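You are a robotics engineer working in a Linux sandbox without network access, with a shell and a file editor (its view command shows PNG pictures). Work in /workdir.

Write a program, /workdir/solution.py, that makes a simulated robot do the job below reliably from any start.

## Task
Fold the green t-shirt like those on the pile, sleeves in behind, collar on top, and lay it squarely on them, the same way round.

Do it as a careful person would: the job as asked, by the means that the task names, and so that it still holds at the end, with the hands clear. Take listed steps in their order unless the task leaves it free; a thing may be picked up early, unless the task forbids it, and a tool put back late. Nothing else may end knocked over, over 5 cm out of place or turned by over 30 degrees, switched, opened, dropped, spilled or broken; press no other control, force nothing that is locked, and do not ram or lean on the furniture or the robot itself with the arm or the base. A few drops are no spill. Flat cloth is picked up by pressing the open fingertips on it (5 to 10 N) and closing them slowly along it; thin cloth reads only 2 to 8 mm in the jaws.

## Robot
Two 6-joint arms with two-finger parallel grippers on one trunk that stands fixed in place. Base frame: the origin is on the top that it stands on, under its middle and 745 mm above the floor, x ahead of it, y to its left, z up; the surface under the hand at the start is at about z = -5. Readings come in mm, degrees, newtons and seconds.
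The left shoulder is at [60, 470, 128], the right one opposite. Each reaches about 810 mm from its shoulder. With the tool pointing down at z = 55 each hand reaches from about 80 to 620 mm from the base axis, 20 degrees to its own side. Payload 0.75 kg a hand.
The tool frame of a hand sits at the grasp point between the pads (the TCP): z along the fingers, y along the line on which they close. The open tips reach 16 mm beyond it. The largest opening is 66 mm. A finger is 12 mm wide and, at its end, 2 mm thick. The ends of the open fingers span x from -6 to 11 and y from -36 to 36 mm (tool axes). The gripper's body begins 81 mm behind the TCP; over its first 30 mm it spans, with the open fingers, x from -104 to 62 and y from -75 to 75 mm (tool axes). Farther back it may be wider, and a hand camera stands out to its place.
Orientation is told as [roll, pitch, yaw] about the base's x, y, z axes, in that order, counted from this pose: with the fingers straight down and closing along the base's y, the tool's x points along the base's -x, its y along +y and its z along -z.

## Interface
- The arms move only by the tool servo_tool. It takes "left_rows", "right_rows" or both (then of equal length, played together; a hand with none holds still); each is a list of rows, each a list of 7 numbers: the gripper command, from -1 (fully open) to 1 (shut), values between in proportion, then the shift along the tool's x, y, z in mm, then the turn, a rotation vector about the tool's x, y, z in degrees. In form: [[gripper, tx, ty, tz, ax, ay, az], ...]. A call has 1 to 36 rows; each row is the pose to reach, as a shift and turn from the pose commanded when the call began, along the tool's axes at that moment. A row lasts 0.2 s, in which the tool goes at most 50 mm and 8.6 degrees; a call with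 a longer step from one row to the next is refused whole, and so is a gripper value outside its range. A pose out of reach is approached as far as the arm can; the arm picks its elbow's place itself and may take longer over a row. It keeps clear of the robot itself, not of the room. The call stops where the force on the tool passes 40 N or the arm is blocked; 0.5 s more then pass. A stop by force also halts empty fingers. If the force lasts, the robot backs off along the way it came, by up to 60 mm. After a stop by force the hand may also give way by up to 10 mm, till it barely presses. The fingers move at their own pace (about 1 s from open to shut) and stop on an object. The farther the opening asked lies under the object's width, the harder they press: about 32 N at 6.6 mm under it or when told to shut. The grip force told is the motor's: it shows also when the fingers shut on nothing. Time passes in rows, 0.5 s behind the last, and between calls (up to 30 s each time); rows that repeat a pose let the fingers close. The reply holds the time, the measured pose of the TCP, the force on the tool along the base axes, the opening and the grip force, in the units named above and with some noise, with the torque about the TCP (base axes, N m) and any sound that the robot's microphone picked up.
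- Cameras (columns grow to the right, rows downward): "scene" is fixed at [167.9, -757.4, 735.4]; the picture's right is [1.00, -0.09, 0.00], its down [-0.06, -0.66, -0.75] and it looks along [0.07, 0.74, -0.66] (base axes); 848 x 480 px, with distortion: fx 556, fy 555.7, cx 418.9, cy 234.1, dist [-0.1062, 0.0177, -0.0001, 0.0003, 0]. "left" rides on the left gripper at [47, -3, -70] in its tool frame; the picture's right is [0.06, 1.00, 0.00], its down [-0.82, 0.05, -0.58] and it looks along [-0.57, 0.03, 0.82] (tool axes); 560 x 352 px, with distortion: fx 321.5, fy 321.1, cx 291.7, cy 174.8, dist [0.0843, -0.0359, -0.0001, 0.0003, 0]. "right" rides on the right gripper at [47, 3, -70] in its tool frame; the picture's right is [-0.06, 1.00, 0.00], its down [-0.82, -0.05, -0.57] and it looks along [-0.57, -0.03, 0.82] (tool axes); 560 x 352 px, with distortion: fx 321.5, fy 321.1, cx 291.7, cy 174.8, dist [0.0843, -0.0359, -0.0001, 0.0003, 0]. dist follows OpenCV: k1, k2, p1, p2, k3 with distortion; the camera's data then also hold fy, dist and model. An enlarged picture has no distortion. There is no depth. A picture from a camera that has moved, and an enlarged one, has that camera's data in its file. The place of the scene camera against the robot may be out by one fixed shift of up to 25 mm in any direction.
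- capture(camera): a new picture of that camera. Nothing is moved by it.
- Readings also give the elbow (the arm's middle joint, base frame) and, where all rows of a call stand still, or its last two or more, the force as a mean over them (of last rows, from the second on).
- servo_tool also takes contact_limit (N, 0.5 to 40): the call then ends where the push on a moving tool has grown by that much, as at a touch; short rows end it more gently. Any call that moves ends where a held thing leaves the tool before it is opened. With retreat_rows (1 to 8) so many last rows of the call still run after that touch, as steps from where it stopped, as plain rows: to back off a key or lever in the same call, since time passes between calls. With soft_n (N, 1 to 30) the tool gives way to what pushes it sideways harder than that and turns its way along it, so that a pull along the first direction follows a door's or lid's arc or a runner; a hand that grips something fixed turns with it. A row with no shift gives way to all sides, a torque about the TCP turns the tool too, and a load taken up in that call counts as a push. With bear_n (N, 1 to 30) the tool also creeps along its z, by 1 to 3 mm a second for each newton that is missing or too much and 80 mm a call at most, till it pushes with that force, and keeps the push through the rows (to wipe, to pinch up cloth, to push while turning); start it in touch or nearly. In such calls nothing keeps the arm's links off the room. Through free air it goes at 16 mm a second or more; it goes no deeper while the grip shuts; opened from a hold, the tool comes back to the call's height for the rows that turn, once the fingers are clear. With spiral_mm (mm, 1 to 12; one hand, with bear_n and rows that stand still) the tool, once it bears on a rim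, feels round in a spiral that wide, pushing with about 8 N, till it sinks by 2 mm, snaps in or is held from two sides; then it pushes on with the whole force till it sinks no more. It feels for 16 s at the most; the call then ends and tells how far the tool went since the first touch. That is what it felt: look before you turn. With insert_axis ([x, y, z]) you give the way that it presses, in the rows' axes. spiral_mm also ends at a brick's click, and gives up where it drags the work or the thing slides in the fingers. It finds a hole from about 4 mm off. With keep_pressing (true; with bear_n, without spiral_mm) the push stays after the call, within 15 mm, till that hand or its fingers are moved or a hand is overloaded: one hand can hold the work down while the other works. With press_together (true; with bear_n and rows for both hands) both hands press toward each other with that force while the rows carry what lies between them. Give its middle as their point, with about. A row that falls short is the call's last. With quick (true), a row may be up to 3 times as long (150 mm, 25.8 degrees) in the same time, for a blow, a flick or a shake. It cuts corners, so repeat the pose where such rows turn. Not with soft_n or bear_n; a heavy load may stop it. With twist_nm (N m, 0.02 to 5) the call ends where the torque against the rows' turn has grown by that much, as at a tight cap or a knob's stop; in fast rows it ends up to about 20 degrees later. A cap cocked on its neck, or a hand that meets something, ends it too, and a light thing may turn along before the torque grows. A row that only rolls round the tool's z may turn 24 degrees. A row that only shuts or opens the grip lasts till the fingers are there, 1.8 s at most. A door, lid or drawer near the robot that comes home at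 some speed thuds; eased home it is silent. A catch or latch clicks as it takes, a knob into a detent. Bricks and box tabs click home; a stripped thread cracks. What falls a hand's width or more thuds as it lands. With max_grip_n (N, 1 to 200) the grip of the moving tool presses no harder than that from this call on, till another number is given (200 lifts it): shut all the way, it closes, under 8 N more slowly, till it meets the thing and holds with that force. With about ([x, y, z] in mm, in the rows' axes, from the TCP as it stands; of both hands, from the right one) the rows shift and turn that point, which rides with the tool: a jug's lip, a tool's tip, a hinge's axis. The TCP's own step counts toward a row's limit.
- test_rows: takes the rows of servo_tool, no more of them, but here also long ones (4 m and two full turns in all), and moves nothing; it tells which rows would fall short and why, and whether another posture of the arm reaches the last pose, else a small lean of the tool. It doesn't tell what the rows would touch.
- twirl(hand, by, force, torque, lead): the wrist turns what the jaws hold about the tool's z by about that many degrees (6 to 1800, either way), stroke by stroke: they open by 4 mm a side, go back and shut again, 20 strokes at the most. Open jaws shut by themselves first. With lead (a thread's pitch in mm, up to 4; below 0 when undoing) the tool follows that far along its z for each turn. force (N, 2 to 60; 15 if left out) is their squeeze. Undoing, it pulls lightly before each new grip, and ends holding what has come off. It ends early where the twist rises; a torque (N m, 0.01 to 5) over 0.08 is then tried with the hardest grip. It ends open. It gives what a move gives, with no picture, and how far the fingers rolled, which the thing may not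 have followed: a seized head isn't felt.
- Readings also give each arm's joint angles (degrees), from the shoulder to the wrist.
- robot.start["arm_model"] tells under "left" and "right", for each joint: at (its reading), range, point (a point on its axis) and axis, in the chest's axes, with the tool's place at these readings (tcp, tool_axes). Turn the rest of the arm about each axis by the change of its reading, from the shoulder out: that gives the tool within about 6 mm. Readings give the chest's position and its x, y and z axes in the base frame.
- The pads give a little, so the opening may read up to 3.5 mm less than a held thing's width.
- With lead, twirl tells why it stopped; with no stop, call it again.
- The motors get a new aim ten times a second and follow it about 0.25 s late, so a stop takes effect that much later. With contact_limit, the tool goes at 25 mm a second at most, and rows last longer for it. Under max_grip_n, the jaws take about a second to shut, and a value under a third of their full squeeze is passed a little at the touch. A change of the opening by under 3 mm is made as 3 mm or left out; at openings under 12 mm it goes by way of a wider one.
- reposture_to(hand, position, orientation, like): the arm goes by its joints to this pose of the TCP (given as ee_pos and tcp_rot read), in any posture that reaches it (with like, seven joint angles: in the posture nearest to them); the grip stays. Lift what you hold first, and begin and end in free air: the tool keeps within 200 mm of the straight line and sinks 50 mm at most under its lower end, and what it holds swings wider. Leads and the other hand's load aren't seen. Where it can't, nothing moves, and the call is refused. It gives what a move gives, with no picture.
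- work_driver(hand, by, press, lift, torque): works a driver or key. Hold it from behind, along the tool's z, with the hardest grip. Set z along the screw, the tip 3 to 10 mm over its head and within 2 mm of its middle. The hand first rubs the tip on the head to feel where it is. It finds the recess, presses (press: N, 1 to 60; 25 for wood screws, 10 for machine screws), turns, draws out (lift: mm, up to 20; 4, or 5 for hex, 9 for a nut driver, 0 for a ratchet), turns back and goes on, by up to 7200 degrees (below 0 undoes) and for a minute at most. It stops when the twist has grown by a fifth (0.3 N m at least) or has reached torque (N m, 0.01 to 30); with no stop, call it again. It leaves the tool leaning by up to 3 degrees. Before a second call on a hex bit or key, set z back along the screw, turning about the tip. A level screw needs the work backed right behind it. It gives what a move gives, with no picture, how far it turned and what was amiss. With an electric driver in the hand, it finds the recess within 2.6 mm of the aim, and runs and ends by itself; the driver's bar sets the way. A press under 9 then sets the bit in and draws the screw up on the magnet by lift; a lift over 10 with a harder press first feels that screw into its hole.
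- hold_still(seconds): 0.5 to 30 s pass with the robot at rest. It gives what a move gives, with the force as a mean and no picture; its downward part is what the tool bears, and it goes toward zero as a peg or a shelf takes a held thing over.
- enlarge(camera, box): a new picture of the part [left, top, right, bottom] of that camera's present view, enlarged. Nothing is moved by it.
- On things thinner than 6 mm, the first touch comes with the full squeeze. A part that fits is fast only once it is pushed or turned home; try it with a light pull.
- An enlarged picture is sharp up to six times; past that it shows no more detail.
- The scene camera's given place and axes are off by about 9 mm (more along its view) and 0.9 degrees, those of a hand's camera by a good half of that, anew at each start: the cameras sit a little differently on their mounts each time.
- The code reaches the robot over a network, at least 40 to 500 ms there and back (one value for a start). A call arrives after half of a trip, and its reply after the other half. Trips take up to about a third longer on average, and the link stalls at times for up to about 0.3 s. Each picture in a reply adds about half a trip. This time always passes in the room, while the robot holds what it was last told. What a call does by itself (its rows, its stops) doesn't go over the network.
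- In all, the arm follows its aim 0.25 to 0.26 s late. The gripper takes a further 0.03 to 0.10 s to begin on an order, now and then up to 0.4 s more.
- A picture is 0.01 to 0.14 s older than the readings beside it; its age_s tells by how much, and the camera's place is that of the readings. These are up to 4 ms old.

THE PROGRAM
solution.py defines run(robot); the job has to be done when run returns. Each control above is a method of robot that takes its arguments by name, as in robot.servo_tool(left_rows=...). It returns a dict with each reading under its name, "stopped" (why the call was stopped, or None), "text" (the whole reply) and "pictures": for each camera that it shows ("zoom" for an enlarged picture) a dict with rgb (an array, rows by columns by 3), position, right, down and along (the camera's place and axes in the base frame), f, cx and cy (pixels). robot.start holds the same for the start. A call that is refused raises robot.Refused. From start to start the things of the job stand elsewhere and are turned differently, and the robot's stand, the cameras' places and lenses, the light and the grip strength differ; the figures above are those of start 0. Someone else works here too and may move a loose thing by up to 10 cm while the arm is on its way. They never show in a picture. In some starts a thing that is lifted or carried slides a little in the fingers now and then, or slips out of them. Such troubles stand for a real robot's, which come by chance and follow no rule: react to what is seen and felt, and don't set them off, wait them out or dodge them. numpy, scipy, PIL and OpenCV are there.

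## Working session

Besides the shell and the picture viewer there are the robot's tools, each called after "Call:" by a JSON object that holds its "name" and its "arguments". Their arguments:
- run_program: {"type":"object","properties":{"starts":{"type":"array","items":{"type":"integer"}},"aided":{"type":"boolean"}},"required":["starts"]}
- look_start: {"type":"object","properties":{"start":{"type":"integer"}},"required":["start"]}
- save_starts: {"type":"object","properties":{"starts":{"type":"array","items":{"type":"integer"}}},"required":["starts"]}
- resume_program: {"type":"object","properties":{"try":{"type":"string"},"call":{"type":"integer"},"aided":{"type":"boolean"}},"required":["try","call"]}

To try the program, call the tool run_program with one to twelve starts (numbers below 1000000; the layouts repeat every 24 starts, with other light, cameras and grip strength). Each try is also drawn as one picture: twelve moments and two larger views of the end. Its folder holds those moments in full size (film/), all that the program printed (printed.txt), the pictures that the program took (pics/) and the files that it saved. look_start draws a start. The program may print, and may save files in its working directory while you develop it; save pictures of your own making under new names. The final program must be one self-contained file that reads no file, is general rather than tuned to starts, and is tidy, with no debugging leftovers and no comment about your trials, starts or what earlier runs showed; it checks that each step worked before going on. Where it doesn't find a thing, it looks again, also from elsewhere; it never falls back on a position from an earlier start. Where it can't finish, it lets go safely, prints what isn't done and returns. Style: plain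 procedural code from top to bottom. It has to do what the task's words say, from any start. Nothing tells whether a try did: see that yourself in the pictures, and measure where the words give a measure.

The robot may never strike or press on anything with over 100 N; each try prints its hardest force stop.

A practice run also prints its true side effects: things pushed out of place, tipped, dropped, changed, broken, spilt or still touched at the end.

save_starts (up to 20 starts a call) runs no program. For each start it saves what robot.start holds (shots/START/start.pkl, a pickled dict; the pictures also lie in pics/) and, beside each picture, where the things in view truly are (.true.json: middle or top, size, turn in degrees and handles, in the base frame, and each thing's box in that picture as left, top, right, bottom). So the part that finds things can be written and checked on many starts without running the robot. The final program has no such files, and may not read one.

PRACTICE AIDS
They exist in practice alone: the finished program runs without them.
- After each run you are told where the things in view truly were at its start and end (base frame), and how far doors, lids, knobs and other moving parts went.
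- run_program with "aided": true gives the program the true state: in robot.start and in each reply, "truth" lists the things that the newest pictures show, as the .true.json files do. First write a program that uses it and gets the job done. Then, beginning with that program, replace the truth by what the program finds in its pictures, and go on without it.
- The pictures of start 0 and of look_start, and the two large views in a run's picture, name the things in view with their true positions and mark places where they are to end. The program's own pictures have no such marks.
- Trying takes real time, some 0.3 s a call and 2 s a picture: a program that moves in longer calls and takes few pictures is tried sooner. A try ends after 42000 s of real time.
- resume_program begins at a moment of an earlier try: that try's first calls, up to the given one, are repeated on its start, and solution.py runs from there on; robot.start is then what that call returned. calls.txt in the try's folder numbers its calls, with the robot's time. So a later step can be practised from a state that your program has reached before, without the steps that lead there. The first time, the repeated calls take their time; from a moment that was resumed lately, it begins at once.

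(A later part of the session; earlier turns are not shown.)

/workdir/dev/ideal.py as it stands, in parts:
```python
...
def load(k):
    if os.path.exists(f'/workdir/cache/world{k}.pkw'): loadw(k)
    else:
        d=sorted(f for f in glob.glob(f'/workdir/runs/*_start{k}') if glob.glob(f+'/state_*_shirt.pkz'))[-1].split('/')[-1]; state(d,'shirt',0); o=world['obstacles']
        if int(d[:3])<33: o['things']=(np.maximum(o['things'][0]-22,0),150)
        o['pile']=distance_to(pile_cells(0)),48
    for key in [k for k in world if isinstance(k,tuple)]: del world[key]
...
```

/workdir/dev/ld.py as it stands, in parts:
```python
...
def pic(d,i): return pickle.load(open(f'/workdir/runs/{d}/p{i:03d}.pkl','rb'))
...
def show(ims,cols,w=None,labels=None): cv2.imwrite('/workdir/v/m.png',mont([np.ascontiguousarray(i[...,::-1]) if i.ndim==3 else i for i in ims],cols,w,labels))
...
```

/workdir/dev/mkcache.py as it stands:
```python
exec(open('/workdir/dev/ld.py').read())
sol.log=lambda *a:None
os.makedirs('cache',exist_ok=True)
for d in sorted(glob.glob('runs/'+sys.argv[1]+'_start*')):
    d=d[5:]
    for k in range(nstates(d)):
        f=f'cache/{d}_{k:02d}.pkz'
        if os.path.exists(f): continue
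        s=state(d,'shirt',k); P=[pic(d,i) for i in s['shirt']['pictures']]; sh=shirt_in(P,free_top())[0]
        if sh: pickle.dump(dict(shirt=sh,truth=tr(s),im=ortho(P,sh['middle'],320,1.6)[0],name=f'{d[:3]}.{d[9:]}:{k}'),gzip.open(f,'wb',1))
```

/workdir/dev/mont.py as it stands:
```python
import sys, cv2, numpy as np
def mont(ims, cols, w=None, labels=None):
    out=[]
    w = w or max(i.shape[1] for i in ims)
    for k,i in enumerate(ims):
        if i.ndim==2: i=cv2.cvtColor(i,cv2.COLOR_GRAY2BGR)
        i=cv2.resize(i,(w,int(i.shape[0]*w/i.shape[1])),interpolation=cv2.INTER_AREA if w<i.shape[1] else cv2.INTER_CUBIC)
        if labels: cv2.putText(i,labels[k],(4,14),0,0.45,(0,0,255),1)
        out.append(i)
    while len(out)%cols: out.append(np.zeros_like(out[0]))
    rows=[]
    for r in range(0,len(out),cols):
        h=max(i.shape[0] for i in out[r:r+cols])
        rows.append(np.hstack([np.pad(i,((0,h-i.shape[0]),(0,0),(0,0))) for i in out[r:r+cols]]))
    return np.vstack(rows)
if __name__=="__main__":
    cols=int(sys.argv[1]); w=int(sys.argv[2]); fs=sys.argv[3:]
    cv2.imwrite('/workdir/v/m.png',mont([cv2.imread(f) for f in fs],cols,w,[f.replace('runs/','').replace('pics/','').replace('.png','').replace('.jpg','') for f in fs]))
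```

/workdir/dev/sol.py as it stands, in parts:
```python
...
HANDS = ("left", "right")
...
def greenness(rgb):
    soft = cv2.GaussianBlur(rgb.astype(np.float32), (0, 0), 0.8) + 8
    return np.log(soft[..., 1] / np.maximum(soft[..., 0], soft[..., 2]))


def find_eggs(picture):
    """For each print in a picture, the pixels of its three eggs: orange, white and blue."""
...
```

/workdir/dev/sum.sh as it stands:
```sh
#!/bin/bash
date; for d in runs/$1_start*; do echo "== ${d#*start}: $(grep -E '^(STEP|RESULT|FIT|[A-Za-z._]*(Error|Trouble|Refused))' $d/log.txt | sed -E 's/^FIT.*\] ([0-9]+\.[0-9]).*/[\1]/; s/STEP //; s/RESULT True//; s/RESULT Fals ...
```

Call:
{"name": "run_program", "arguments": {"starts": [120,121,126,128,130,131,134,140,143,123,132,138], "aided": true}}

```text
start 120: the program ran to its end; ended at 1637 s after 820 calls; force stops 0; side effects: none; picture: runs/045_start120/film.png
truly, at the start (base frame, mm): green t-shirt middle [154.0, 87.0, 15.0], its own corners (two of the hem, then the upper outer ends) [[99.0, 80.0, -4.0], [160.0, 91.0, -5.0], [166.0, 18.0, -6.0], [148.0, 210.0, -5.0]], the middle of its top edge [208.0, 106.0, -5.0], 22% lying open; folded green t-shirt middle [165.0, -178.0, 24.0], turned -108.0 degrees; folded green t-shirt middle [160.0, -185.0, 3.0], turned -111.0 degrees; porch cactus middle [605.0, 631.0, 74.0], turned -92.0 degrees
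truly, at the end (base frame, mm): green t-shirt middle [143.0, -187.0, 57.0], its own corners (two of the hem, then the upper outer ends) [[94.0, -229.0, 40.0], [173.0, -237.0, 36.0], [153.0, -167.0, 36.0], [199.0, -249.0, 66.0]], the middle of its top edge [262.0, -218.0, 36.0], 25% lying open; folded green t-shirt middle [165.0, -178.0, 24.0], turned -108.0 degrees; folded green t-shirt middle [160.0, -185.0, 3.0], turned -111.0 degrees; washing basket middle [513.0, -386.0, 58.0], turned -88.0 degrees
The shirt is folded and lies on the pile.

start 121: the program ran to its end; ended at 1546 s after 678 calls; force stops 0; side effects: none; picture: runs/045_start121/film.png
truly, at the start (base frame, mm): green t-shirt middle [51.0, 201.0, 14.0], its own corners (two of the hem, then the upper outer ends) [[0.0, 181.0, -5.0], [56.0, 207.0, -7.0], [80.0, 138.0, -7.0], [14.0, 319.0, -7.0]], the middle of its top edge [99.0, 234.0, -6.0], 22% lying open; washing basket middle [352.0, -318.0, 57.0], turned -98.0 degrees
truly, at the end (base frame, mm): green t-shirt middle [37.0, -223.0, 52.0], its own corners (two of the hem, then the upper outer ends) [[125.0, -210.0, 35.0], [90.0, -295.0, 39.0], [108.0, -214.0, 52.0], [40.0, -254.0, 45.0]], the middle of its top edge [122.0, -273.0, 35.0], 24% lying open; washing basket middle [352.0, -318.0, 57.0], turned -98.0 degrees; folded green t-shirt middle [45.0, -215.0, 23.0], turned -124.0 degrees; folded green t-shirt middle [39.0, -216.0, 2.0], turned -127.0 degrees
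Not done: cut off.

start 126: the program ran to its end; ended at 2050 s after 833 calls; force stops 0; side effects: none; picture: runs/045_start126/film.png
truly, at the start (base frame, mm): green t-shirt middle [81.0, 222.0, 14.0], its own corners (two of the hem, then the upper outer ends) [[26.0, 214.0, -4.0], [87.0, 227.0, -6.0], [96.0, 154.0, -6.0], [70.0, 345.0, -6.0]], the middle of its top edge [135.0, 243.0, -5.0], 22% lying open; washing basket middle [403.0, -370.0, 58.0], turned -96.0 degrees
truly, at the end (base frame, mm): green t-shirt middle [273.0, 140.0, -1.0], its own corners (two of the hem, then the upper outer ends) [[177.0, 362.0, -1.0], [32.0, 135.0, 3.0], [279.0, -36.0, -6.0], [454.0, 214.0, -1.0]], the middle of its top edge [445.0, 55.0, -4.0], 80% lying open; folded green t-shirt middle [18.0, -197.0, 24.0], turned -120.0 degrees; folded green t-shirt middle [12.0, -200.0, 3.0], turned -123.0 degrees
Not done: cut off.

start 128: the program ran to its end; ended at 1998 s after 929 calls; force stops 0; side effects: none; picture: runs/045_start128/film.png
truly, at the start (base frame, mm): green t-shirt middle [125.0, 142.0, 13.0], its own corners (two of the hem, then the upper outer ends) [[71.0, 128.0, -6.0], [130.0, 147.0, -7.0], [145.0, 75.0, -7.0], [103.0, 263.0, -7.0]], the middle of its top edge [176.0, 168.0, -7.0], 22% lying open; folded green t-shirt middle [100.0, -200.0, 23.0], turned -72.0 degrees; folded green t-shirt middle [103.0, -203.0, 2.0], turned -75.0 degrees; washing basket middle [557.0, -241.0, 57.0], turned -75.0 degrees
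truly, at the end (base frame, mm): green t-shirt middle [217.0, 83.0, 7.0], its own corners (two of the hem, then the upper outer ends) [[304.0, 66.0, -4.0], [257.0, 12.0, -7.0], [243.0, 56.0, 0.0], [225.0, 34.0, 10.0]], the middle of its top edge [307.0, -18.0, -7.0], 30% lying open; folded green t-shirt middle [101.0, -200.0, 23.0], turned -72.0 degrees; folded green t-shirt middle [103.0, -203.0, 2.0], turned -75.0 degrees
Not done: cut off.

start 130: the program ran to its end; ended at 532 s after 286 calls; force stops 0; side effects: none; picture: runs/045_start130/film.png
truly, at the start (base frame, mm): green t-shirt middle [155.0, 143.0, 18.0], its own corners (two of the hem, then the upper outer ends) [[101.0, 130.0, -1.0], [160.0, 148.0, -2.0], [175.0, 76.0, -2.0], [135.0, 265.0, -2.0]], the middle of its top edge [207.0, 168.0, -2.0], 22% lying open; folded green t-shirt middle [117.0, -155.0, 28.0], turned -82.0 degrees; folded green t-shirt middle [117.0, -167.0, 7.0], turned -85.0 degrees; porch cactus middle [387.0, 770.0, 77.0], turned -78.0 degrees; washing basket middle [541.0, -240.0, 62.0], turned -74.0 degrees
truly, at the end (base frame, mm): green t-shirt middle [155.0, 143.0, 18.0], its own corners (two of the hem, then the upper outer ends) [[101.0, 130.0, -1.0], [160.0, 148.0, -2.0], [175.0, 76.0, -2.0], [135.0, 265.0, -2.0]], the middle of its top edge [207.0, 168.0, -2.0], 22% lying open; folded green t-shirt middle [117.0, -155.0, 28.0], turned -82.0 degrees; folded green t-shirt middle [117.0, -167.0, 7.0], turned -85.0 degrees
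Not done: the shirt is not to be found within reach on the table.

start 131: the program ran to its end; ended at 1578 s after 771 calls; force stops 0; side effects: none; picture: runs/045_start131/film.png
truly, at the start (base frame, mm): green t-shirt middle [114.0, 163.0, 15.0], its own corners (two of the hem, then the upper outer ends) [[82.0, 118.0, -4.0], [115.0, 170.0, -5.0], [173.0, 125.0, -6.0], [19.0, 241.0, -5.0]], the middle of its top edge [137.0, 216.0, -5.0], 21% lying open; washing basket middle [536.0, -245.0, 58.0], turned -80.0 degrees; folded green t-shirt middle [135.0, -205.0, 24.0], turned -84.0 degrees; folded green t-shirt middle [135.0, -214.0, 3.0], turned -87.0 degrees
truly, at the end (base frame, mm): green t-shirt middle [207.0, 58.0, 10.0], its own corners (two of the hem, then the upper outer ends) [[169.0, 53.0, -5.0], [228.0, 118.0, -5.0], [169.0, 75.0, 14.0], [218.0, 131.0, 17.0]], the middle of its top edge [164.0, 165.0, 5.0], 25% lying open; folded green t-shirt middle [135.0, -205.0, 24.0], turned -84.0 degrees; folded green t-shirt middle [135.0, -214.0, 3.0], turned -87.0 degrees
Not done: cut off.

start 134: the program ran to its end; ended at 1320 s after 636 calls; force stops 0; side effects: none; picture: runs/045_start134/film.png
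truly, at the start (base frame, mm): green t-shirt middle [111.0, 173.0, 20.0], its own corners (two of the hem, then the upper outer ends) [[57.0, 162.0, 1.0], [116.0, 178.0, 0.0], [129.0, 106.0, -1.0], [95.0, 295.0, 0.0]], the middle of its top edge [164.0, 197.0, 0.0], 22% lying open; washing basket middle [541.0, -214.0, 63.0], turned -75.0 degrees; folded green t-shirt middle [215.0, -211.0, 30.0], turned -98.0 degrees; folded green t-shirt middle [211.0, -217.0, 8.0], turned -101.0 degrees
truly, at the end (base frame, mm): green t-shirt middle [196.0, -218.0, 56.0], its own corners (two of the hem, then the upper outer ends) [[224.0, -189.0, 41.0], [220.0, -249.0, 43.0], [252.0, -167.0, 63.0], [233.0, -266.0, 69.0]], the middle of its top edge [307.0, -223.0, 42.0], 27% lying open; folded green t-shirt middle [207.0, -214.0, 30.0], turned -101.0 degrees; folded green t-shirt middle [211.0, -217.0, 8.0], turned -101.0 degrees
The shirt is folded and lies on the pile.

start 140: the program ran to its end; ended at 1863 s after 878 calls; force stops 0; side effects: none; picture: runs/045_start140/film.png
truly, at the start (base frame, mm): green t-shirt middle [28.0, 181.0, 18.0], its own corners (two of the hem, then the upper outer ends) [[-27.0, 179.0, -1.0], [34.0, 184.0, -2.0], [34.0, 111.0, -3.0], [34.0, 303.0, -2.0]], the middle of its top edge [84.0, 194.0, -2.0], 22% lying open; washing basket middle [340.0, -313.0, 61.0], turned -93.0 degrees; porch cactus middle [524.0, 692.0, 77.0], turned -97.0 degrees
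truly, at the end (base frame, mm): green t-shirt middle [317.0, 177.0, 4.0], its own corners (two of the hem, then the upper outer ends) [[144.0, 28.0, -1.0], [107.0, 284.0, 4.0], [314.0, 292.0, 26.0], [361.0, 90.0, 16.0]], the middle of its top edge [421.0, 190.0, 2.0], 71% lying open; folded green t-shirt middle [-15.0, -210.0, 27.0], turned -76.0 degrees; washing basket middle [340.0, -313.0, 61.0], turned -93.0 degrees; folded green t-shirt middle [-14.0, -217.0, 6.0], turned -79.0 degrees
Not done: cut off.

start 143: the program ran to its end; ended at 1242 s after 539 calls; force stops 0; side effects: none; picture: runs/045_start143/film.png
truly, at the start (base frame, mm): green t-shirt middle [-11.0, 150.0, 18.0], its own corners (two of the hem, then the upper outer ends) [[-66.0, 151.0, -1.0], [-5.0, 153.0, -2.0], [-9.0, 80.0, -3.0], [1.0, 272.0, -2.0]], the middle of its top edge [46.0, 161.0, -2.0], 22% lying open; washing basket middle [326.0, -312.0, 61.0], turned -91.0 degrees
truly, at the end (base frame, mm): green t-shirt middle [222.0, 141.0, 11.0], its own corners (two of the hem, then the upper outer ends) [[241.0, 210.0, -2.0], [291.0, 109.0, 1.0], [257.0, 194.0, 13.0], [281.0, 164.0, 8.0]], the middle of its top edge [329.0, 169.0, -2.0], 28% lying open; folded green t-shirt middle [-47.0, -240.0, 27.0], turned -67.0 degrees; folded green t-shirt middle [-42.0, -247.0, 6.0], turned -68.0 degrees; washing basket middle [326.0, -312.0, 61.0], turned -91.0 degrees
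Not done: cut off.

start 123: the program ran to its end; ended at 1147 s after 560 calls; force stops 0; side effects: none; picture: runs/045_start123/film.png
truly, at the start (base frame, mm): green t-shirt middle [84.0, -240.0, 20.0], its own corners (two of the hem, then the upper outer ends) [[126.0, -204.0, 1.0], [81.0, -247.0, 0.0], [36.0, -189.0, -1.0], [157.0, -339.0, 0.0]], the middle of its top edge [49.0, -286.0, 0.0], 22% lying open
truly, at the end (base frame, mm): green t-shirt middle [41.0, 237.0, 53.0], its own corners (two of the hem, then the upper outer ends) [[16.0, 166.0, 44.0], [-53.0, 237.0, 43.0], [-10.0, 181.0, 44.0], [4.0, 240.0, 49.0]], the middle of its top edge [-56.0, 169.0, 41.0], 30% lying open; folded green t-shirt middle [36.0, 234.0, 29.0], turned 120.0 degrees; folded green t-shirt middle [38.0, 228.0, 8.0], turned 111.0 degrees
The shirt is folded and lies on the pile.

start 132: the program ran to its end; ended at 1362 s after 628 calls; force stops 0; side effects: farm tee is still touched; picture: runs/045_start132/film.png
truly, at the start (base frame, mm): green t-shirt middle [68.0, -156.0, 21.0], its own corners (two of the hem, then the upper outer ends) [[118.0, -133.0, 3.0], [63.0, -161.0, 1.0], [36.0, -93.0, 1.0], [110.0, -271.0, 1.0]], the middle of its top edge [21.0, -190.0, 2.0], 22% lying open
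truly, at the end (base frame, mm): green t-shirt middle [82.0, -186.0, 10.0], its own corners (two of the hem, then the upper outer ends) [[107.0, -314.0, 1.0], [-51.0, -183.0, 1.0], [-104.0, -66.0, 1.0], [307.0, -160.0, 15.0]], the middle of its top edge [97.0, -41.0, 1.0], 58% lying open; folded green t-shirt middle [-56.0, 216.0, 31.0], turned 129.0 degrees; folded green t-shirt middle [-60.0, 227.0, 10.0], turned 126.0 degrees
Not done: cut off.

start 138: the program ran to its end; ended at 1382 s after 661 calls; force stops 0; side effects: none; picture: runs/045_start138/film.png
truly, at the start (base frame, mm): green t-shirt middle [139.0, -250.0, 12.0], its own corners (two of the hem, then the upper outer ends) [[183.0, -216.0, -6.0], [136.0, -257.0, -8.0], [93.0, -197.0, -8.0], [208.0, -352.0, -8.0]], the middle of its top edge [103.0, -295.0, -8.0], 22% lying open
truly, at the end (base frame, mm): green t-shirt middle [6.0, 151.0, 45.0], its own corners (two of the hem, then the upper outer ends) [[-63.0, 100.0, 40.0], [84.0, 60.0, -5.0], [2.0, 263.0, 12.0], [-39.0, 136.0, 33.0]], the middle of its top edge [-126.0, 142.0, 34.0], 32% lying open; porch cactus middle [-196.0, -832.0, 71.0], turned 103.0 degrees
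Not done: cut off.
```

```bash
cd /workdir && dev/sum.sh 045 | cut -c1-700; echo; for d in runs/045_start*; do grep -hE '^(CHECK|TRUE|CRASH)' $d/log.txt | sed "s/^/${d#*start} /; s/'[a-z ]*': //g" | cut -c1-200; done
```

```text
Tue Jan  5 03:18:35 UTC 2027
== 120: shake FAIL shake trail stretch2 [3.6] again [4.0] shoulders sidesin shake trail stretch2 [6.6] again [10.9] shoulders sidesin inhalf onto <0.66> shake trail stretch2 [6.0] shoulders sidesin inhalf shoulders [5.8] rightside sidesin inhalf onto <0.93> 
== 121: shake trail stretch2 [4.8] again [6.8] shoulders sidesin inhalf aside onto <1.96> shake trail stretch2 [12.8] shake stretch2 [9.1] shoulders hem sidesin inhalf onto <1.04> Trouble cut off 
== 123: shake stretch2 [11.3] shake stretch2 [2.8] rightside [6.2] shake stretch2 shake stretch2 shake stretch2 [9.5] shake stretch2 [3.7] leftside [12.7] shoulders sidesin inhalf onto <0.58> 
== 126: shake FAIL shake trail stretch2 [5.5] again [4.1] shoulders hem sidesin inhalf aside onto <0.67> shake trail stretch2 [5.2] again [7.9] shoulders FAIL [7.2] shoulders hem shoulders hem shoulders [7.4] hem shake stretch2 edge [13.4] hem [12.3] edge Trouble cut off 
== 128: shake stretch2 [7.7] hem shoulders sidesin shake trail stretch2 shake stretch2 shake stretch2 [6.2] hem shoulders sidesin inhalf onto FAIL onto <1.44> shake trail stretch2 edge [12.1] shake trail stretch2 [11.1] edge [16.4] shake stretch2 [7.6] again [9.7] shoulders [14.0] hem sidesin inhalf onto FAIL Trouble cut off 
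== 130: Trouble the shirt is not to be found within reach on the table 
== 131: shake trail trail stretch2 shake stretch2 [3.2] again [6.4] shoulders hem sidesin inhalf aside shoulders [10.3] hem sidesin inhalf shake trail stretch2 edge shoulders hem sidesin inhalf shake FAIL aside onto FAIL Trouble cut off 
== 132: shake stretch2 shake stretch2 shake stretch2 [6.0] shoulders sidesin inhalf shake trail stretch2 [3.6] shake stretch2 [4.9] shake stretch2 shake stretch2 [9.2] shake stretch2 [7.0] shake stretch2 [6.2] rightside [14.0] Trouble cut off 
== 134: shake FAIL shake trail stretch2 [5.8] shoulders sidesin inhalf onto <0.88> shake trail stretch2 shake stretch2 [8.4] shake stretch2 [6.6] hem [3.8] shoulders [16.7] hem shoulders sidesin inhalf onto <0.73> 
== 138: shake stretch2 shake stretch2 [5.3] again [8.0] rightside [14.4] shake stretch2 [5.3] shoulders sidesin inhalf shake trail stretch2 shake stretch2 [7.4] shoulders sidesin inhalf onto <inf> Trouble cut off 
== 140: shake trail stretch2 [5.0] shoulders edge rightside sidesin shake stretch2 [8.1] hem [13.8] edge [16.1] leftside [14.8] [10.3] edge hem [11.3] shake stretch2 shake stretch2 [8.9] again [8.2] shoulders sidesin inhalf onto <1.65> shake trail stretch2 shake stretch2 [8.1] again [8.2] shoulders [14.6] Trouble cut off 
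== 143: shake trail stretch2 shake stretch2 [6.9] leftside sidesin inhalf shake trail stretch2 edge hem edge hem shoulders sidesin inhalf onto FAIL Trouble cut off 

120 TRUE corners [[92.0, 91.0], [-100.0, 94.0], [-96.0, -92.0], [89.0, -93.0]] neck [103.  16.] top 51.0 pile [165.0, -178.0, 24.0] -108.0
120 CHECK {0.42, 0.12, 0.02, 0.03, 0.66, 0.56} [ 2.5 -5.5 -1.5]
120 TRUE corners [[91.0, 89.0], [-109.0, 54.0], [-91.0, -100.0], [120.0, -62.0]] neck [105.  -8.] top 54.0 pile [165.0, -178.0, 24.0] -108.0
120 CHECK {0.58, 0.93, 0.74, 0.06, 0.3, 0.73} [-7.5 18.5 -3.5]
121 TRUE corners [[81.0, 92.0], [-81.0, 81.0], [-84.0, -123.0], [106.0, -98.0]] neck [104.  -2.] top 54.0 pile [45.0, -215.0, 23.0] -124.0
121 CHECK {1.96, 0.53, 0.08, 0.0, 0.01, 0.63} [  8.5  10.5 -25.5]
121 TRUE corners [[96.0, 83.0], [-98.0, 61.0], [-75.0, -106.0], [91.0, -103.0]] neck [96. -5.] top 57.0 pile [45.0, -215.0, 23.0] -124.0
121 CHECK {1.04, 0.53, 0.28, 0.01, 0.3, 0.78} [  6.5  10.5 -13.5]
123 TRUE corners [[85.0, -105.0], [92.0, 96.0], [-108.0, 90.0], [-95.0, -94.0]] neck [112.  10.] top 42.0 pile [36.0, 234.0, 29.0] 120.0
123 CHECK {0.58, 0.12, 0.0, 0.0, 0.44, 0.36} [ 2.5  0.5 -7.5]
126 TRUE corners [[88.0, 98.0], [-96.0, 80.0], [-94.0, -99.0], [100.0, -90.0]] neck [107. -11.] top 50.0 pile [18.0, -197.0, 24.0] -120.0
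126 CHECK {0.42, 0.62, 0.16, 0.0, 0.19, 0.67} [12.5  8.5 -1.5]
128 TRUE corners [[70.0, -112.0], [88.0, 96.0], [-108.0, 91.0], [-108.0, -92.0]] neck [94. -8.] top 46.0 pile [100.0, -200.0, 23.0] -72.0
128 CHECK {0.88, 0.23, 1.11, 1.44, 0.16, 0.58} [ 2.5  4.5 -9.5]
134 TRUE corners [[82.0, 87.0], [-97.0, 84.0], [-82.0, -105.0], [87.0, -99.0]] neck [101.   8.] top 57.0 pile [215.0, -211.0, 30.0] -98.0
134 CHECK {0.88, 0.53, 0.1, 0.0, 0.29, 0.2} [  8.5  10.5 -11.5]
134 TRUE corners [[83.0, 97.0], [-115.0, 71.0], [-84.0, -108.0], [104.0, -88.0]] neck [100.  10.] top 49.0 pile [207.0, -214.0, 30.0] -101.0
134 CHECK {0.73, 0.33, 0.29, 0.0, 0.72, 0.64} [ 0.5  6.5 -9.5]
138 TRUE corners [[85.0, 72.0], [-136.0, 119.0], [-162.0, -39.0], [55.0, -93.0]] neck [86. -3.] top 65.0 pile [-41.0, 155.0, 22.0] 101.0
140 TRUE corners [[66.0, -120.0], [83.0, 91.0], [-99.0, 90.0], [-95.0, -83.0]] neck [ 97. -12.] top 54.0 pile [-15.0, -210.0, 27.0] -76.0
140 CHECK {1.65, 0.33, 0.02, 0.02, 0.62, 1.05} [  6.5   0.5 -17.5]
```

```bash
cd /workdir && export OMP_NUM_THREADS=1; grep -v '^  #' runs/045_start130/log.txt | cut -c1-260 | head -30; timeout 560 python3 dev/mkcache.py 045 2>&1 | tail -2
```

```text
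calib ['r', 'r', 'r', 'r', 'r', 'r', 'r', 'r', 'r', 'r'] [0.3 0.3 0.2 0.4 0.3 0.4 0.4 0.2 0.2 0.4] [   0.     0.     0.     0.     0.     0.     0.     0.     0.     0.     0.     0.     0.     0.     0.     0.     0.     0.     0.     0.    -0.3    0.3    0.5
   -0.3    0.    -0.1    0.     0.    -0.     0.    -0.     0.    -0.1   43.7 -121.    31.9   50.1 -161.1   28.2   56.5 -201.7   30.9] 14
edges [(np.float64(608.0), array([ 0.2, -1. ])), (np.float64(384.0), array([-0.2,  1. ]))] 992.0
PILE 35.000000000000014 [ 0.1 -0.3]
PILE 36.000000000000014 [0.1 0.1]
PILE 35.000000000000014 [-0.2 -0.1]
PILE 36.000000000000014 [0.3 0.2]
Trouble the shirt is not to be found within reach on the table
```

```bash
cd /workdir && export OMP_NUM_THREADS=1; grep -c . runs/045_start130/log.txt; grep -E '^  #' runs/045_start130/log.txt | cut -c1-90 | awk 'NR<=6 || NR%12==0' | head -20; ls runs/045_start130/p*.pkl | wc -l; cat > /tmp/a.py <<'E'
exec(open('/workdir/dev/ld.py').read())
P=[pic('045_start130',i) for i in list(range(1,19))+[30,45,60,70,75,80]]
show([p['rgb'] for p in P],6,320,[f"{p['id']} {p['hand']} {len(find_eggs(p))}" for p in P])
E
python3 /tmp/a.py
```

```text
177
  #1 go_to t=1.3 l [322.2 479.  251.3] err [ 0.3  0.  -0. ] F [0.0, -0.6, 0.7] w 65.9 g 0.
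  #2 go_to t=2.7 l [214.7 475.1 263.5] err [-0.8 -0.6 -2.2] F [3.4, -1.0, 2.5] w 65.9 g 0.
  #3 go_to t=3.5 r [287.2   2.9 218.2] err [-0.1 -0.3 -0.8] F [-3.8, -9.0, -3.5] w 65.9 g 
  #4 go_to t=5.9 r [ 127.1 -330.6  263.5] err [-1.2 -1.9  1.9] F [-0.4, 2.8, 2.4] w 65.9 g
  #5 go_to t=9.9 l [332.9 568.7 457.1] err [-0.7 -0.6  1.4] F [-0.4, -2.7, -4.3] w 65.9 g 
  #7 go_to t=12.5 l [345.7 419.1 457.1] err [-0.7 -1.7  4.5] F [-2.2, 1.6, -5.2] w 65.9 g 
  #18 go_to t=29.1 l [-212.3  370.6  456.9] err [ 0.6 -0.6 -1.5] F [2.2, 3.8, -6.4] w 65.9
  #40 go_to t=65.2 l [175.9  -9.5 252.5] err [ 0.5 -1.  -7.1] F [0.8, -7.3, 1.7] w 65.9 g 
  #61 go_to t=106.2 l [ 16.8  20.2 272.4] err [ 1.2 -0.4 -4.4] F [0.8, -4.0, 1.2] w 65.9 g
  #82 go_to t=144.7 l [  4.6  50.  311. ] err [-1.1 -0.6 -4.7] F [0.4, -6.1, 3.5] w 65.9 g
  #103 go_to t=182.8 l [284.8  30.8 380. ] err [-0.   2.8 -0.7] F [-3.7, 6.3, -5.5] w 65.9
  #124 go_to t=220.9 l [-27.4  39.  360.9] err [ 1.5 -1.5 -2.5] F [-0.4, -6.0, 3.1] w 65.9
  #146 go_to t=257.5 l [127.1  44.8 496. ] err [ 2.7 -4.  -2.7] F [2.4, -5.6, 6.0] w 65.9 
  #167 go_to t=295.1 r [ 121.5 -196.1  246.4] err [ 1.  -0.2 -1.5] F [-2.7, -1.6, -1.8] w 
  #188 go_to t=335.7 r [226.5  61.6 417. ] err [-0.9 -0.3  1.5] F [-2.0, -5.2, -4.8] w 65.
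  #208 go_to t=374.9 r [ 262.2 -200.   360.3] err [-1.  -0.1 -0.2] F [-3.1, -2.9, -4.8] w 
  #228 go_to t=410.7 r [ 170.4 -361.6  263.5] err [-4.2 -1.  -3.5] F [2.7, 1.1, 2.8] w 65.
  #247 go_to t=452.6 r [ 307.2 -235.4  349.9] err [-1.8 -1.  -2.6] F [-2.1, -3.8, -5.1] w 
  #266 go_to t=494.7 r [185.8 -66.6 329.9] err [ 2.3 -1.2  1.8] F [-2.5, -5.5, -4.0] w 65.
  #286 play t=531.8 l [118.1 326.6 263.5] err [0.6 0.7 1.5] F [-1.3, -2.3, 2.1] w 65.9 g 0
118
```

View /workdir/v/m.png

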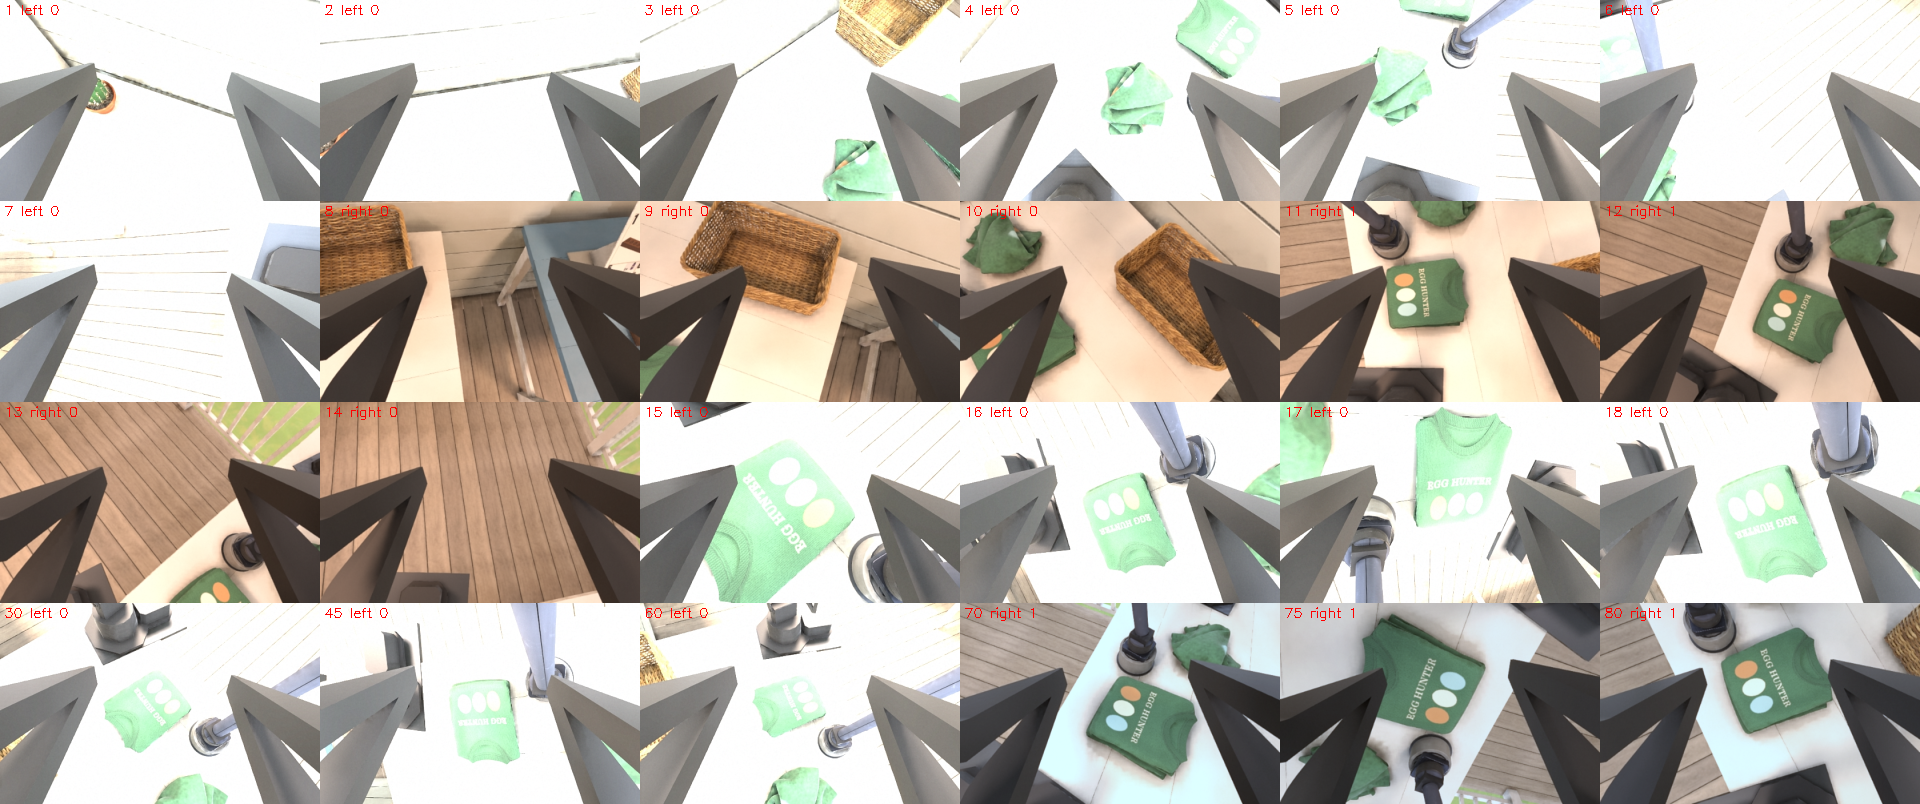

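Call:
{"name": "save_starts", "arguments": {"starts": [130,10,34,58,82,106,154,178,202,226,144,145,146,147,148,149,150,151,152,153]}}

```text
shots/130: start.pkl, pics/000_scene.true.json, pics/000_right.true.json, pics/000_left.true.json
shots/10: start.pkl, pics/000_scene.true.json, pics/000_right.true.json, pics/000_left.true.json
shots/34: start.pkl, pics/000_scene.true.json, pics/000_right.true.json, pics/000_left.true.json
shots/58: start.pkl, pics/000_scene.true.json, pics/000_right.true.json, pics/000_left.true.json
shots/82: start.pkl, pics/000_scene.true.json, pics/000_right.true.json, pics/000_left.true.json
shots/106: start.pkl, pics/000_scene.true.json, pics/000_right.true.json, pics/000_left.true.json
shots/154: start.pkl, pics/000_scene.true.json, pics/000_right.true.json, pics/000_left.true.json
shots/178: start.pkl, pics/000_scene.true.json, pics/000_right.true.json, pics/000_left.true.json
shots/202: start.pkl, pics/000_scene.true.json, pics/000_right.true.json, pics/000_left.true.json
shots/226: start.pkl, pics/000_scene.true.json, pics/000_right.true.json, pics/000_left.true.json
shots/144: start.pkl, pics/000_scene.true.json, pics/000_right.true.json, pics/000_left.true.json
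shots/145: start.pkl, pics/000_scene.true.json, pics/000_right.true.json, pics/000_left.true.json
shots/146: start.pkl, pics/000_scene.true.json, pics/000_right.true.json, pics/000_left.true.json
shots/147: start.pkl, pics/000_scene.true.json, pics/000_right.true.json, pics/000_left.true.json
shots/148: start.pkl, pics/000_scene.true.json, pics/000_right.true.json, pics/000_left.true.json
shots/149: start.pkl, pics/000_scene.true.json, pics/000_right.true.json, pics/000_left.true.json
shots/150: start.pkl, pics/000_scene.true.json, pics/000_right.true.json, pics/000_left.true.json
shots/151: start.pkl, pics/000_scene.true.json, pics/000_right.true.json, pics/000_left.true.json
shots/152: start.pkl, pics/000_scene.true.json, pics/000_right.true.json, pics/000_left.true.json
shots/153: start.pkl, pics/000_scene.true.json, pics/000_right.true.json, pics/000_left.true.json
```

```bash
cd /workdir && export OMP_NUM_THREADS=1; cat > /tmp/a.py <<'E'
exec(open('/workdir/dev/ld.py').read())
seen=set(); out=[]
for d in sorted(glob.glob('runs/0[1-4]*_start*'),reverse=True):
    s=int(d.split('start')[1].split('_')[0])
    if s in seen or not os.path.exists(d+'/p014.pkl'): continue
    seen.add(s); r=[]
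    for ids in ((2,3,4,5),(9,10,11,12)):
        a=np.array([pickle.load(open(f'{d}/p{i:03d}.pkl','rb'))['rgb'][:, 200:380] for i in ids]); g=np.array([greenness(x) for x in a])>0.15
        r.append((round(100*(a.min(-1)>250).mean()),int(np.median(a[g][:,1])) if g.any() else 0))
    out.append((s,r))
out.sort(key=lambda o:-max(o[1][0][1],o[1][1][1])); print(len(out),out[:14]); print(sorted(min(o[1][0][1],o[1][1][1]) for o in out)[:12])
E
python3 /tmp/a.py
```

```text
77 [(130, [(80, 239), (0, 125)]), (28, [(0, 100), (9, 142)]), (15, [(1, 136), (0, 110)]), (121, [(0, 87), (1, 132)]), (99, [(1, 132), (0, 119)]), (23, [(0, 108), (1, 132)]), (116, [(0, 108), (0, 130)]), (64, [(0, 93), (0, 130)]), (131, [(8, 129), (0, 123)]), (105, [(2, 103), (3, 129)]), (60, [(1, 129), (0, 121)]), (132, [(1, 128), (0, 121)]), (59, [(0, 104), (0, 126)]), (62, [(6, 125), (0, 108)])]
[32, 82, 84, 87, 87, 90, 90, 91, 92, 92, 93, 93]
```

```bash
cd /workdir && export OMP_NUM_THREADS=1; cat > /tmp/a.py <<'E'
exec(open('/workdir/dev/ld.py').read())
ims=[];lab=[]
for s in [130,10,34,58,82,106,154,178,202,226,144,145,146,147,148,149]:
    st=pickle.load(open(f'shots/{s}/start.pkl','rb'))
    for h in HANDS: ims.append(st['pictures'][h]['rgb']); lab.append(f"{s} {h[0]} {np.round(st[h+'_ee_pos'])}")
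show(ims,8,240,lab)
for d in sorted(glob.glob('runs/0[1-4]*_start*'),reverse=True):
    if not os.path.exists(d+'/p014.pkl'): continue
    for ids in ((2,3,4,5),(9,10,11,12)):
        a=np.array([pickle.load(open(f'{d}/p{i:03d}.pkl','rb'))['rgb'][:, 200:380] for i in ids]); g=np.array([greenness(x) for x in a])>0.15
        if g.any() and np.median(a[g][:,1])<60: print(d,ids,np.percentile(a,[50,90]))
E
python3 /tmp/a.py; ls shots | wc -l
```

```text
runs/033_start24 (2, 3, 4, 5) [167. 249.]
72
```

View /workdir/v/m.png

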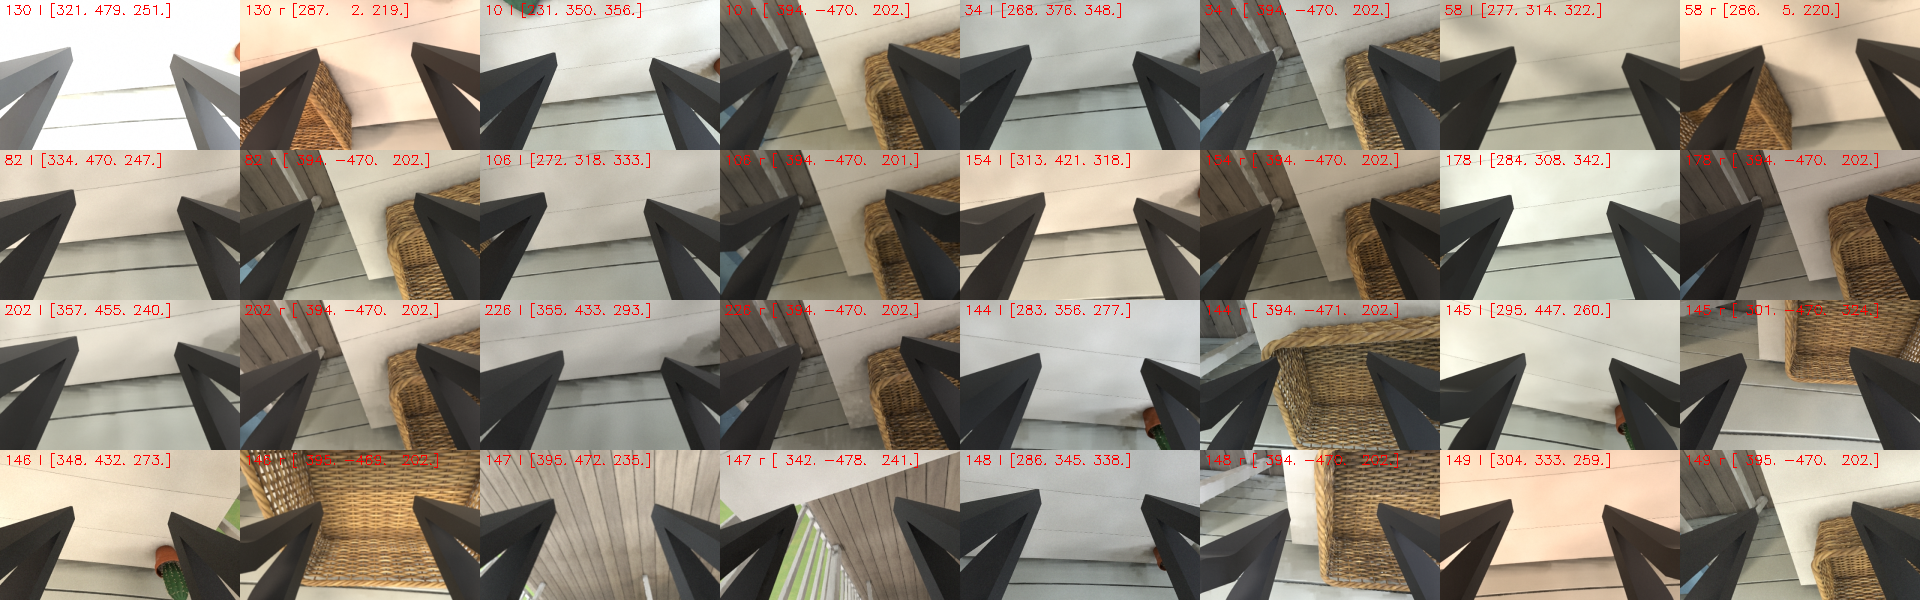

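Call:
{"name": "save_starts", "arguments": {"starts": [1000,1001,1002,1003,1004,1005,1006,1007,1008,1009,1010,1011,1012,1013,1014,1015,1016,1017,1018,1019]}}

```text
shots/1000: start.pkl, pics/000_scene.true.json, pics/000_right.true.json, pics/000_left.true.json
shots/1001: start.pkl, pics/000_scene.true.json, pics/000_right.true.json, pics/000_left.true.json
shots/1002: start.pkl, pics/000_scene.true.json, pics/000_right.true.json, pics/000_left.true.json
shots/1003: start.pkl, pics/000_scene.true.json, pics/000_right.true.json, pics/000_left.true.json
shots/1004: start.pkl, pics/000_scene.true.json, pics/000_right.true.json, pics/000_left.true.json
shots/1005: start.pkl, pics/000_scene.true.json, pics/000_right.true.json, pics/000_left.true.json
shots/1006: start.pkl, pics/000_scene.true.json, pics/000_right.true.json, pics/000_left.true.json
shots/1007: start.pkl, pics/000_scene.true.json, pics/000_right.true.json, pics/000_left.true.json
shots/1008: start.pkl, pics/000_scene.true.json, pics/000_right.true.json, pics/000_left.true.json
shots/1009: start.pkl, pics/000_scene.true.json, pics/000_right.true.json, pics/000_left.true.json
shots/1010: start.pkl, pics/000_scene.true.json, pics/000_right.true.json, pics/000_left.true.json
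shots/1011: start.pkl, pics/000_scene.true.json, pics/000_right.true.json, pics/000_left.true.json
shots/1012: start.pkl, pics/000_scene.true.json, pics/000_right.true.json, pics/000_left.true.json
shots/1013: start.pkl, pics/000_scene.true.json, pics/000_right.true.json, pics/000_left.true.json
shots/1014: start.pkl, pics/000_scene.true.json, pics/000_right.true.json, pics/000_left.true.json
shots/1015: start.pkl, pics/000_scene.true.json, pics/000_right.true.json, pics/000_left.true.json
shots/1016: start.pkl, pics/000_scene.true.json, pics/000_right.true.json, pics/000_left.true.json
shots/1017: start.pkl, pics/000_scene.true.json, pics/000_right.true.json, pics/000_left.true.json
shots/1018: start.pkl, pics/000_scene.true.json, pics/000_right.true.json, pics/000_left.true.json
shots/1019: start.pkl, pics/000_scene.true.json, pics/000_right.true.json, pics/000_left.true.json
```

Call:
{"name": "save_starts", "arguments": {"starts": [1020,1021,1022,1023,1024,1025,1026,1027,1028,1029,1030,1031,1032,1033,1034,1035,1036,1037,1038,1039]}}

```text
shots/1020: start.pkl, pics/000_scene.true.json, pics/000_right.true.json, pics/000_left.true.json
shots/1021: start.pkl, pics/000_scene.true.json, pics/000_right.true.json, pics/000_left.true.json
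shots/1022: start.pkl, pics/000_scene.true.json, pics/000_right.true.json, pics/000_left.true.json
shots/1023: start.pkl, pics/000_scene.true.json, pics/000_right.true.json, pics/000_left.true.json
shots/1024: start.pkl, pics/000_scene.true.json, pics/000_right.true.json, pics/000_left.true.json
shots/1025: start.pkl, pics/000_scene.true.json, pics/000_right.true.json, pics/000_left.true.json
shots/1026: start.pkl, pics/000_scene.true.json, pics/000_right.true.json, pics/000_left.true.json
shots/1027: start.pkl, pics/000_scene.true.json, pics/000_right.true.json, pics/000_left.true.json
shots/1028: start.pkl, pics/000_scene.true.json, pics/000_right.true.json, pics/000_left.true.json
shots/1029: start.pkl, pics/000_scene.true.json, pics/000_right.true.json, pics/000_left.true.json
shots/1030: start.pkl, pics/000_scene.true.json, pics/000_right.true.json, pics/000_left.true.json
shots/1031: start.pkl, pics/000_scene.true.json, pics/000_right.true.json, pics/000_left.true.json
shots/1032: start.pkl, pics/000_scene.true.json, pics/000_right.true.json, pics/000_left.true.json
shots/1033: start.pkl, pics/000_scene.true.json, pics/000_right.true.json, pics/000_left.true.json
shots/1034: start.pkl, pics/000_scene.true.json, pics/000_right.true.json, pics/000_left.true.json
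shots/1035: start.pkl, pics/000_scene.true.json, pics/000_right.true.json, pics/000_left.true.json
shots/1036: start.pkl, pics/000_scene.true.json, pics/000_right.true.json, pics/000_left.true.json
shots/1037: start.pkl, pics/000_scene.true.json, pics/000_right.true.json, pics/000_left.true.json
shots/1038: start.pkl, pics/000_scene.true.json, pics/000_right.true.json, pics/000_left.true.json
shots/1039: start.pkl, pics/000_scene.true.json, pics/000_right.true.json, pics/000_left.true.json
```

```bash
cd /workdir && export OMP_NUM_THREADS=1; cat > /tmp/a.py <<'E'
exec(open('/workdir/dev/ld.py').read())
R=[];S=[]
for d in glob.glob('shots/*'):
    st=pickle.load(open(d+'/start.pkl','rb')); s=d[6:]
    for h in HANDS:
        a=st['pictures'][h]['rgb']; R.append((int(np.median(np.r_[a[200:230,5:40].ravel(),a[200:230,-40:-5].ravel()])),s+h[0]))
    S.append((int(np.median(st['pictures']['scene']['rgb'])),s))
R.sort(); S.sort(); print(len(R),R[:6],R[len(R)//2],R[-8:]); print(S[:4],S[len(S)//2],S[-5:])
E
python3 /tmp/a.py
```

```text
224 [(28, '31r'), (29, '1002l'), (30, '1012r'), (30, '31l'), (30, '75r'), (31, '1019r')] (45, '1014l') [(61, '1020r'), (63, '100002r'), (63, '26r'), (64, '1038r'), (66, '202l'), (71, '36l'), (72, '999972l'), (129, '130l')]
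[(108, '21'), (115, '1212'), (116, '1020'), (116, '3')] (146, '6') [(169, '1030'), (169, '26'), (173, '1203'), (173, '37'), (207, '5')]
```

```bash
cd /workdir && export OMP_NUM_THREADS=1; cat dev/ends.py | head -20; cat dev/idx.py; python3 dev/ends.py 045
```

```text
# ends.py RUN : the check pictures after each transfer
exec(open('/workdir/dev/ld.py').read())
import subprocess
ims=[];lab=[]
A=sys.argv[2] if len(sys.argv)>2 else subprocess.check_output(f'python3 /workdir/dev/idx.py {sys.argv[1]} onto 0',shell=True,text=True).strip()
for n in A.split(','):
    s,k=n.split(':'); d=f'{sys.argv[1]}_start{s}'; st=state(d,'shirt',int(k)); P=[pic(d,i) for i in st['shirt']['pictures']]
    for p in (P+P)[:6]:
        c=project(p,above(world['pile'][0],45)[None])[0]; c=np.array(c).ravel()[:2]; ims.append(cv2.getRectSubPix(p['rgb'],(340,280),(float(c[0]),float(c[1])))); lab.append(n)
show(ims,6,280,lab)
# idx.py RUN regex offsets : s:k list of states after successful steps whose name matches
import sys,glob,re
out=[]
for d in sorted(glob.glob(f'/workdir/runs/{sys.argv[1]}_start*')):
    B=open(d+'/log.txt').read().split('\nSTATE'); v=''
    for k,b in enumerate(B[:-1]):
        m=re.findall(r'^STEP (\S+)',b,re.M); v=(re.findall(r'^VARIANT (.*)',b,re.M) or [v])[-1]
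        if m and re.match(sys.argv[2],m[-1]) and 'RESULT True' in b:
            out+=[f"{d.split('start')[1]}:{k+int(o)}" for o in sys.argv[3].split(',')]
            if len(sys.argv)>4: print(out[-1],m[-1],v.replace("'",''),file=sys.stderr)
print(','.join(out))
```

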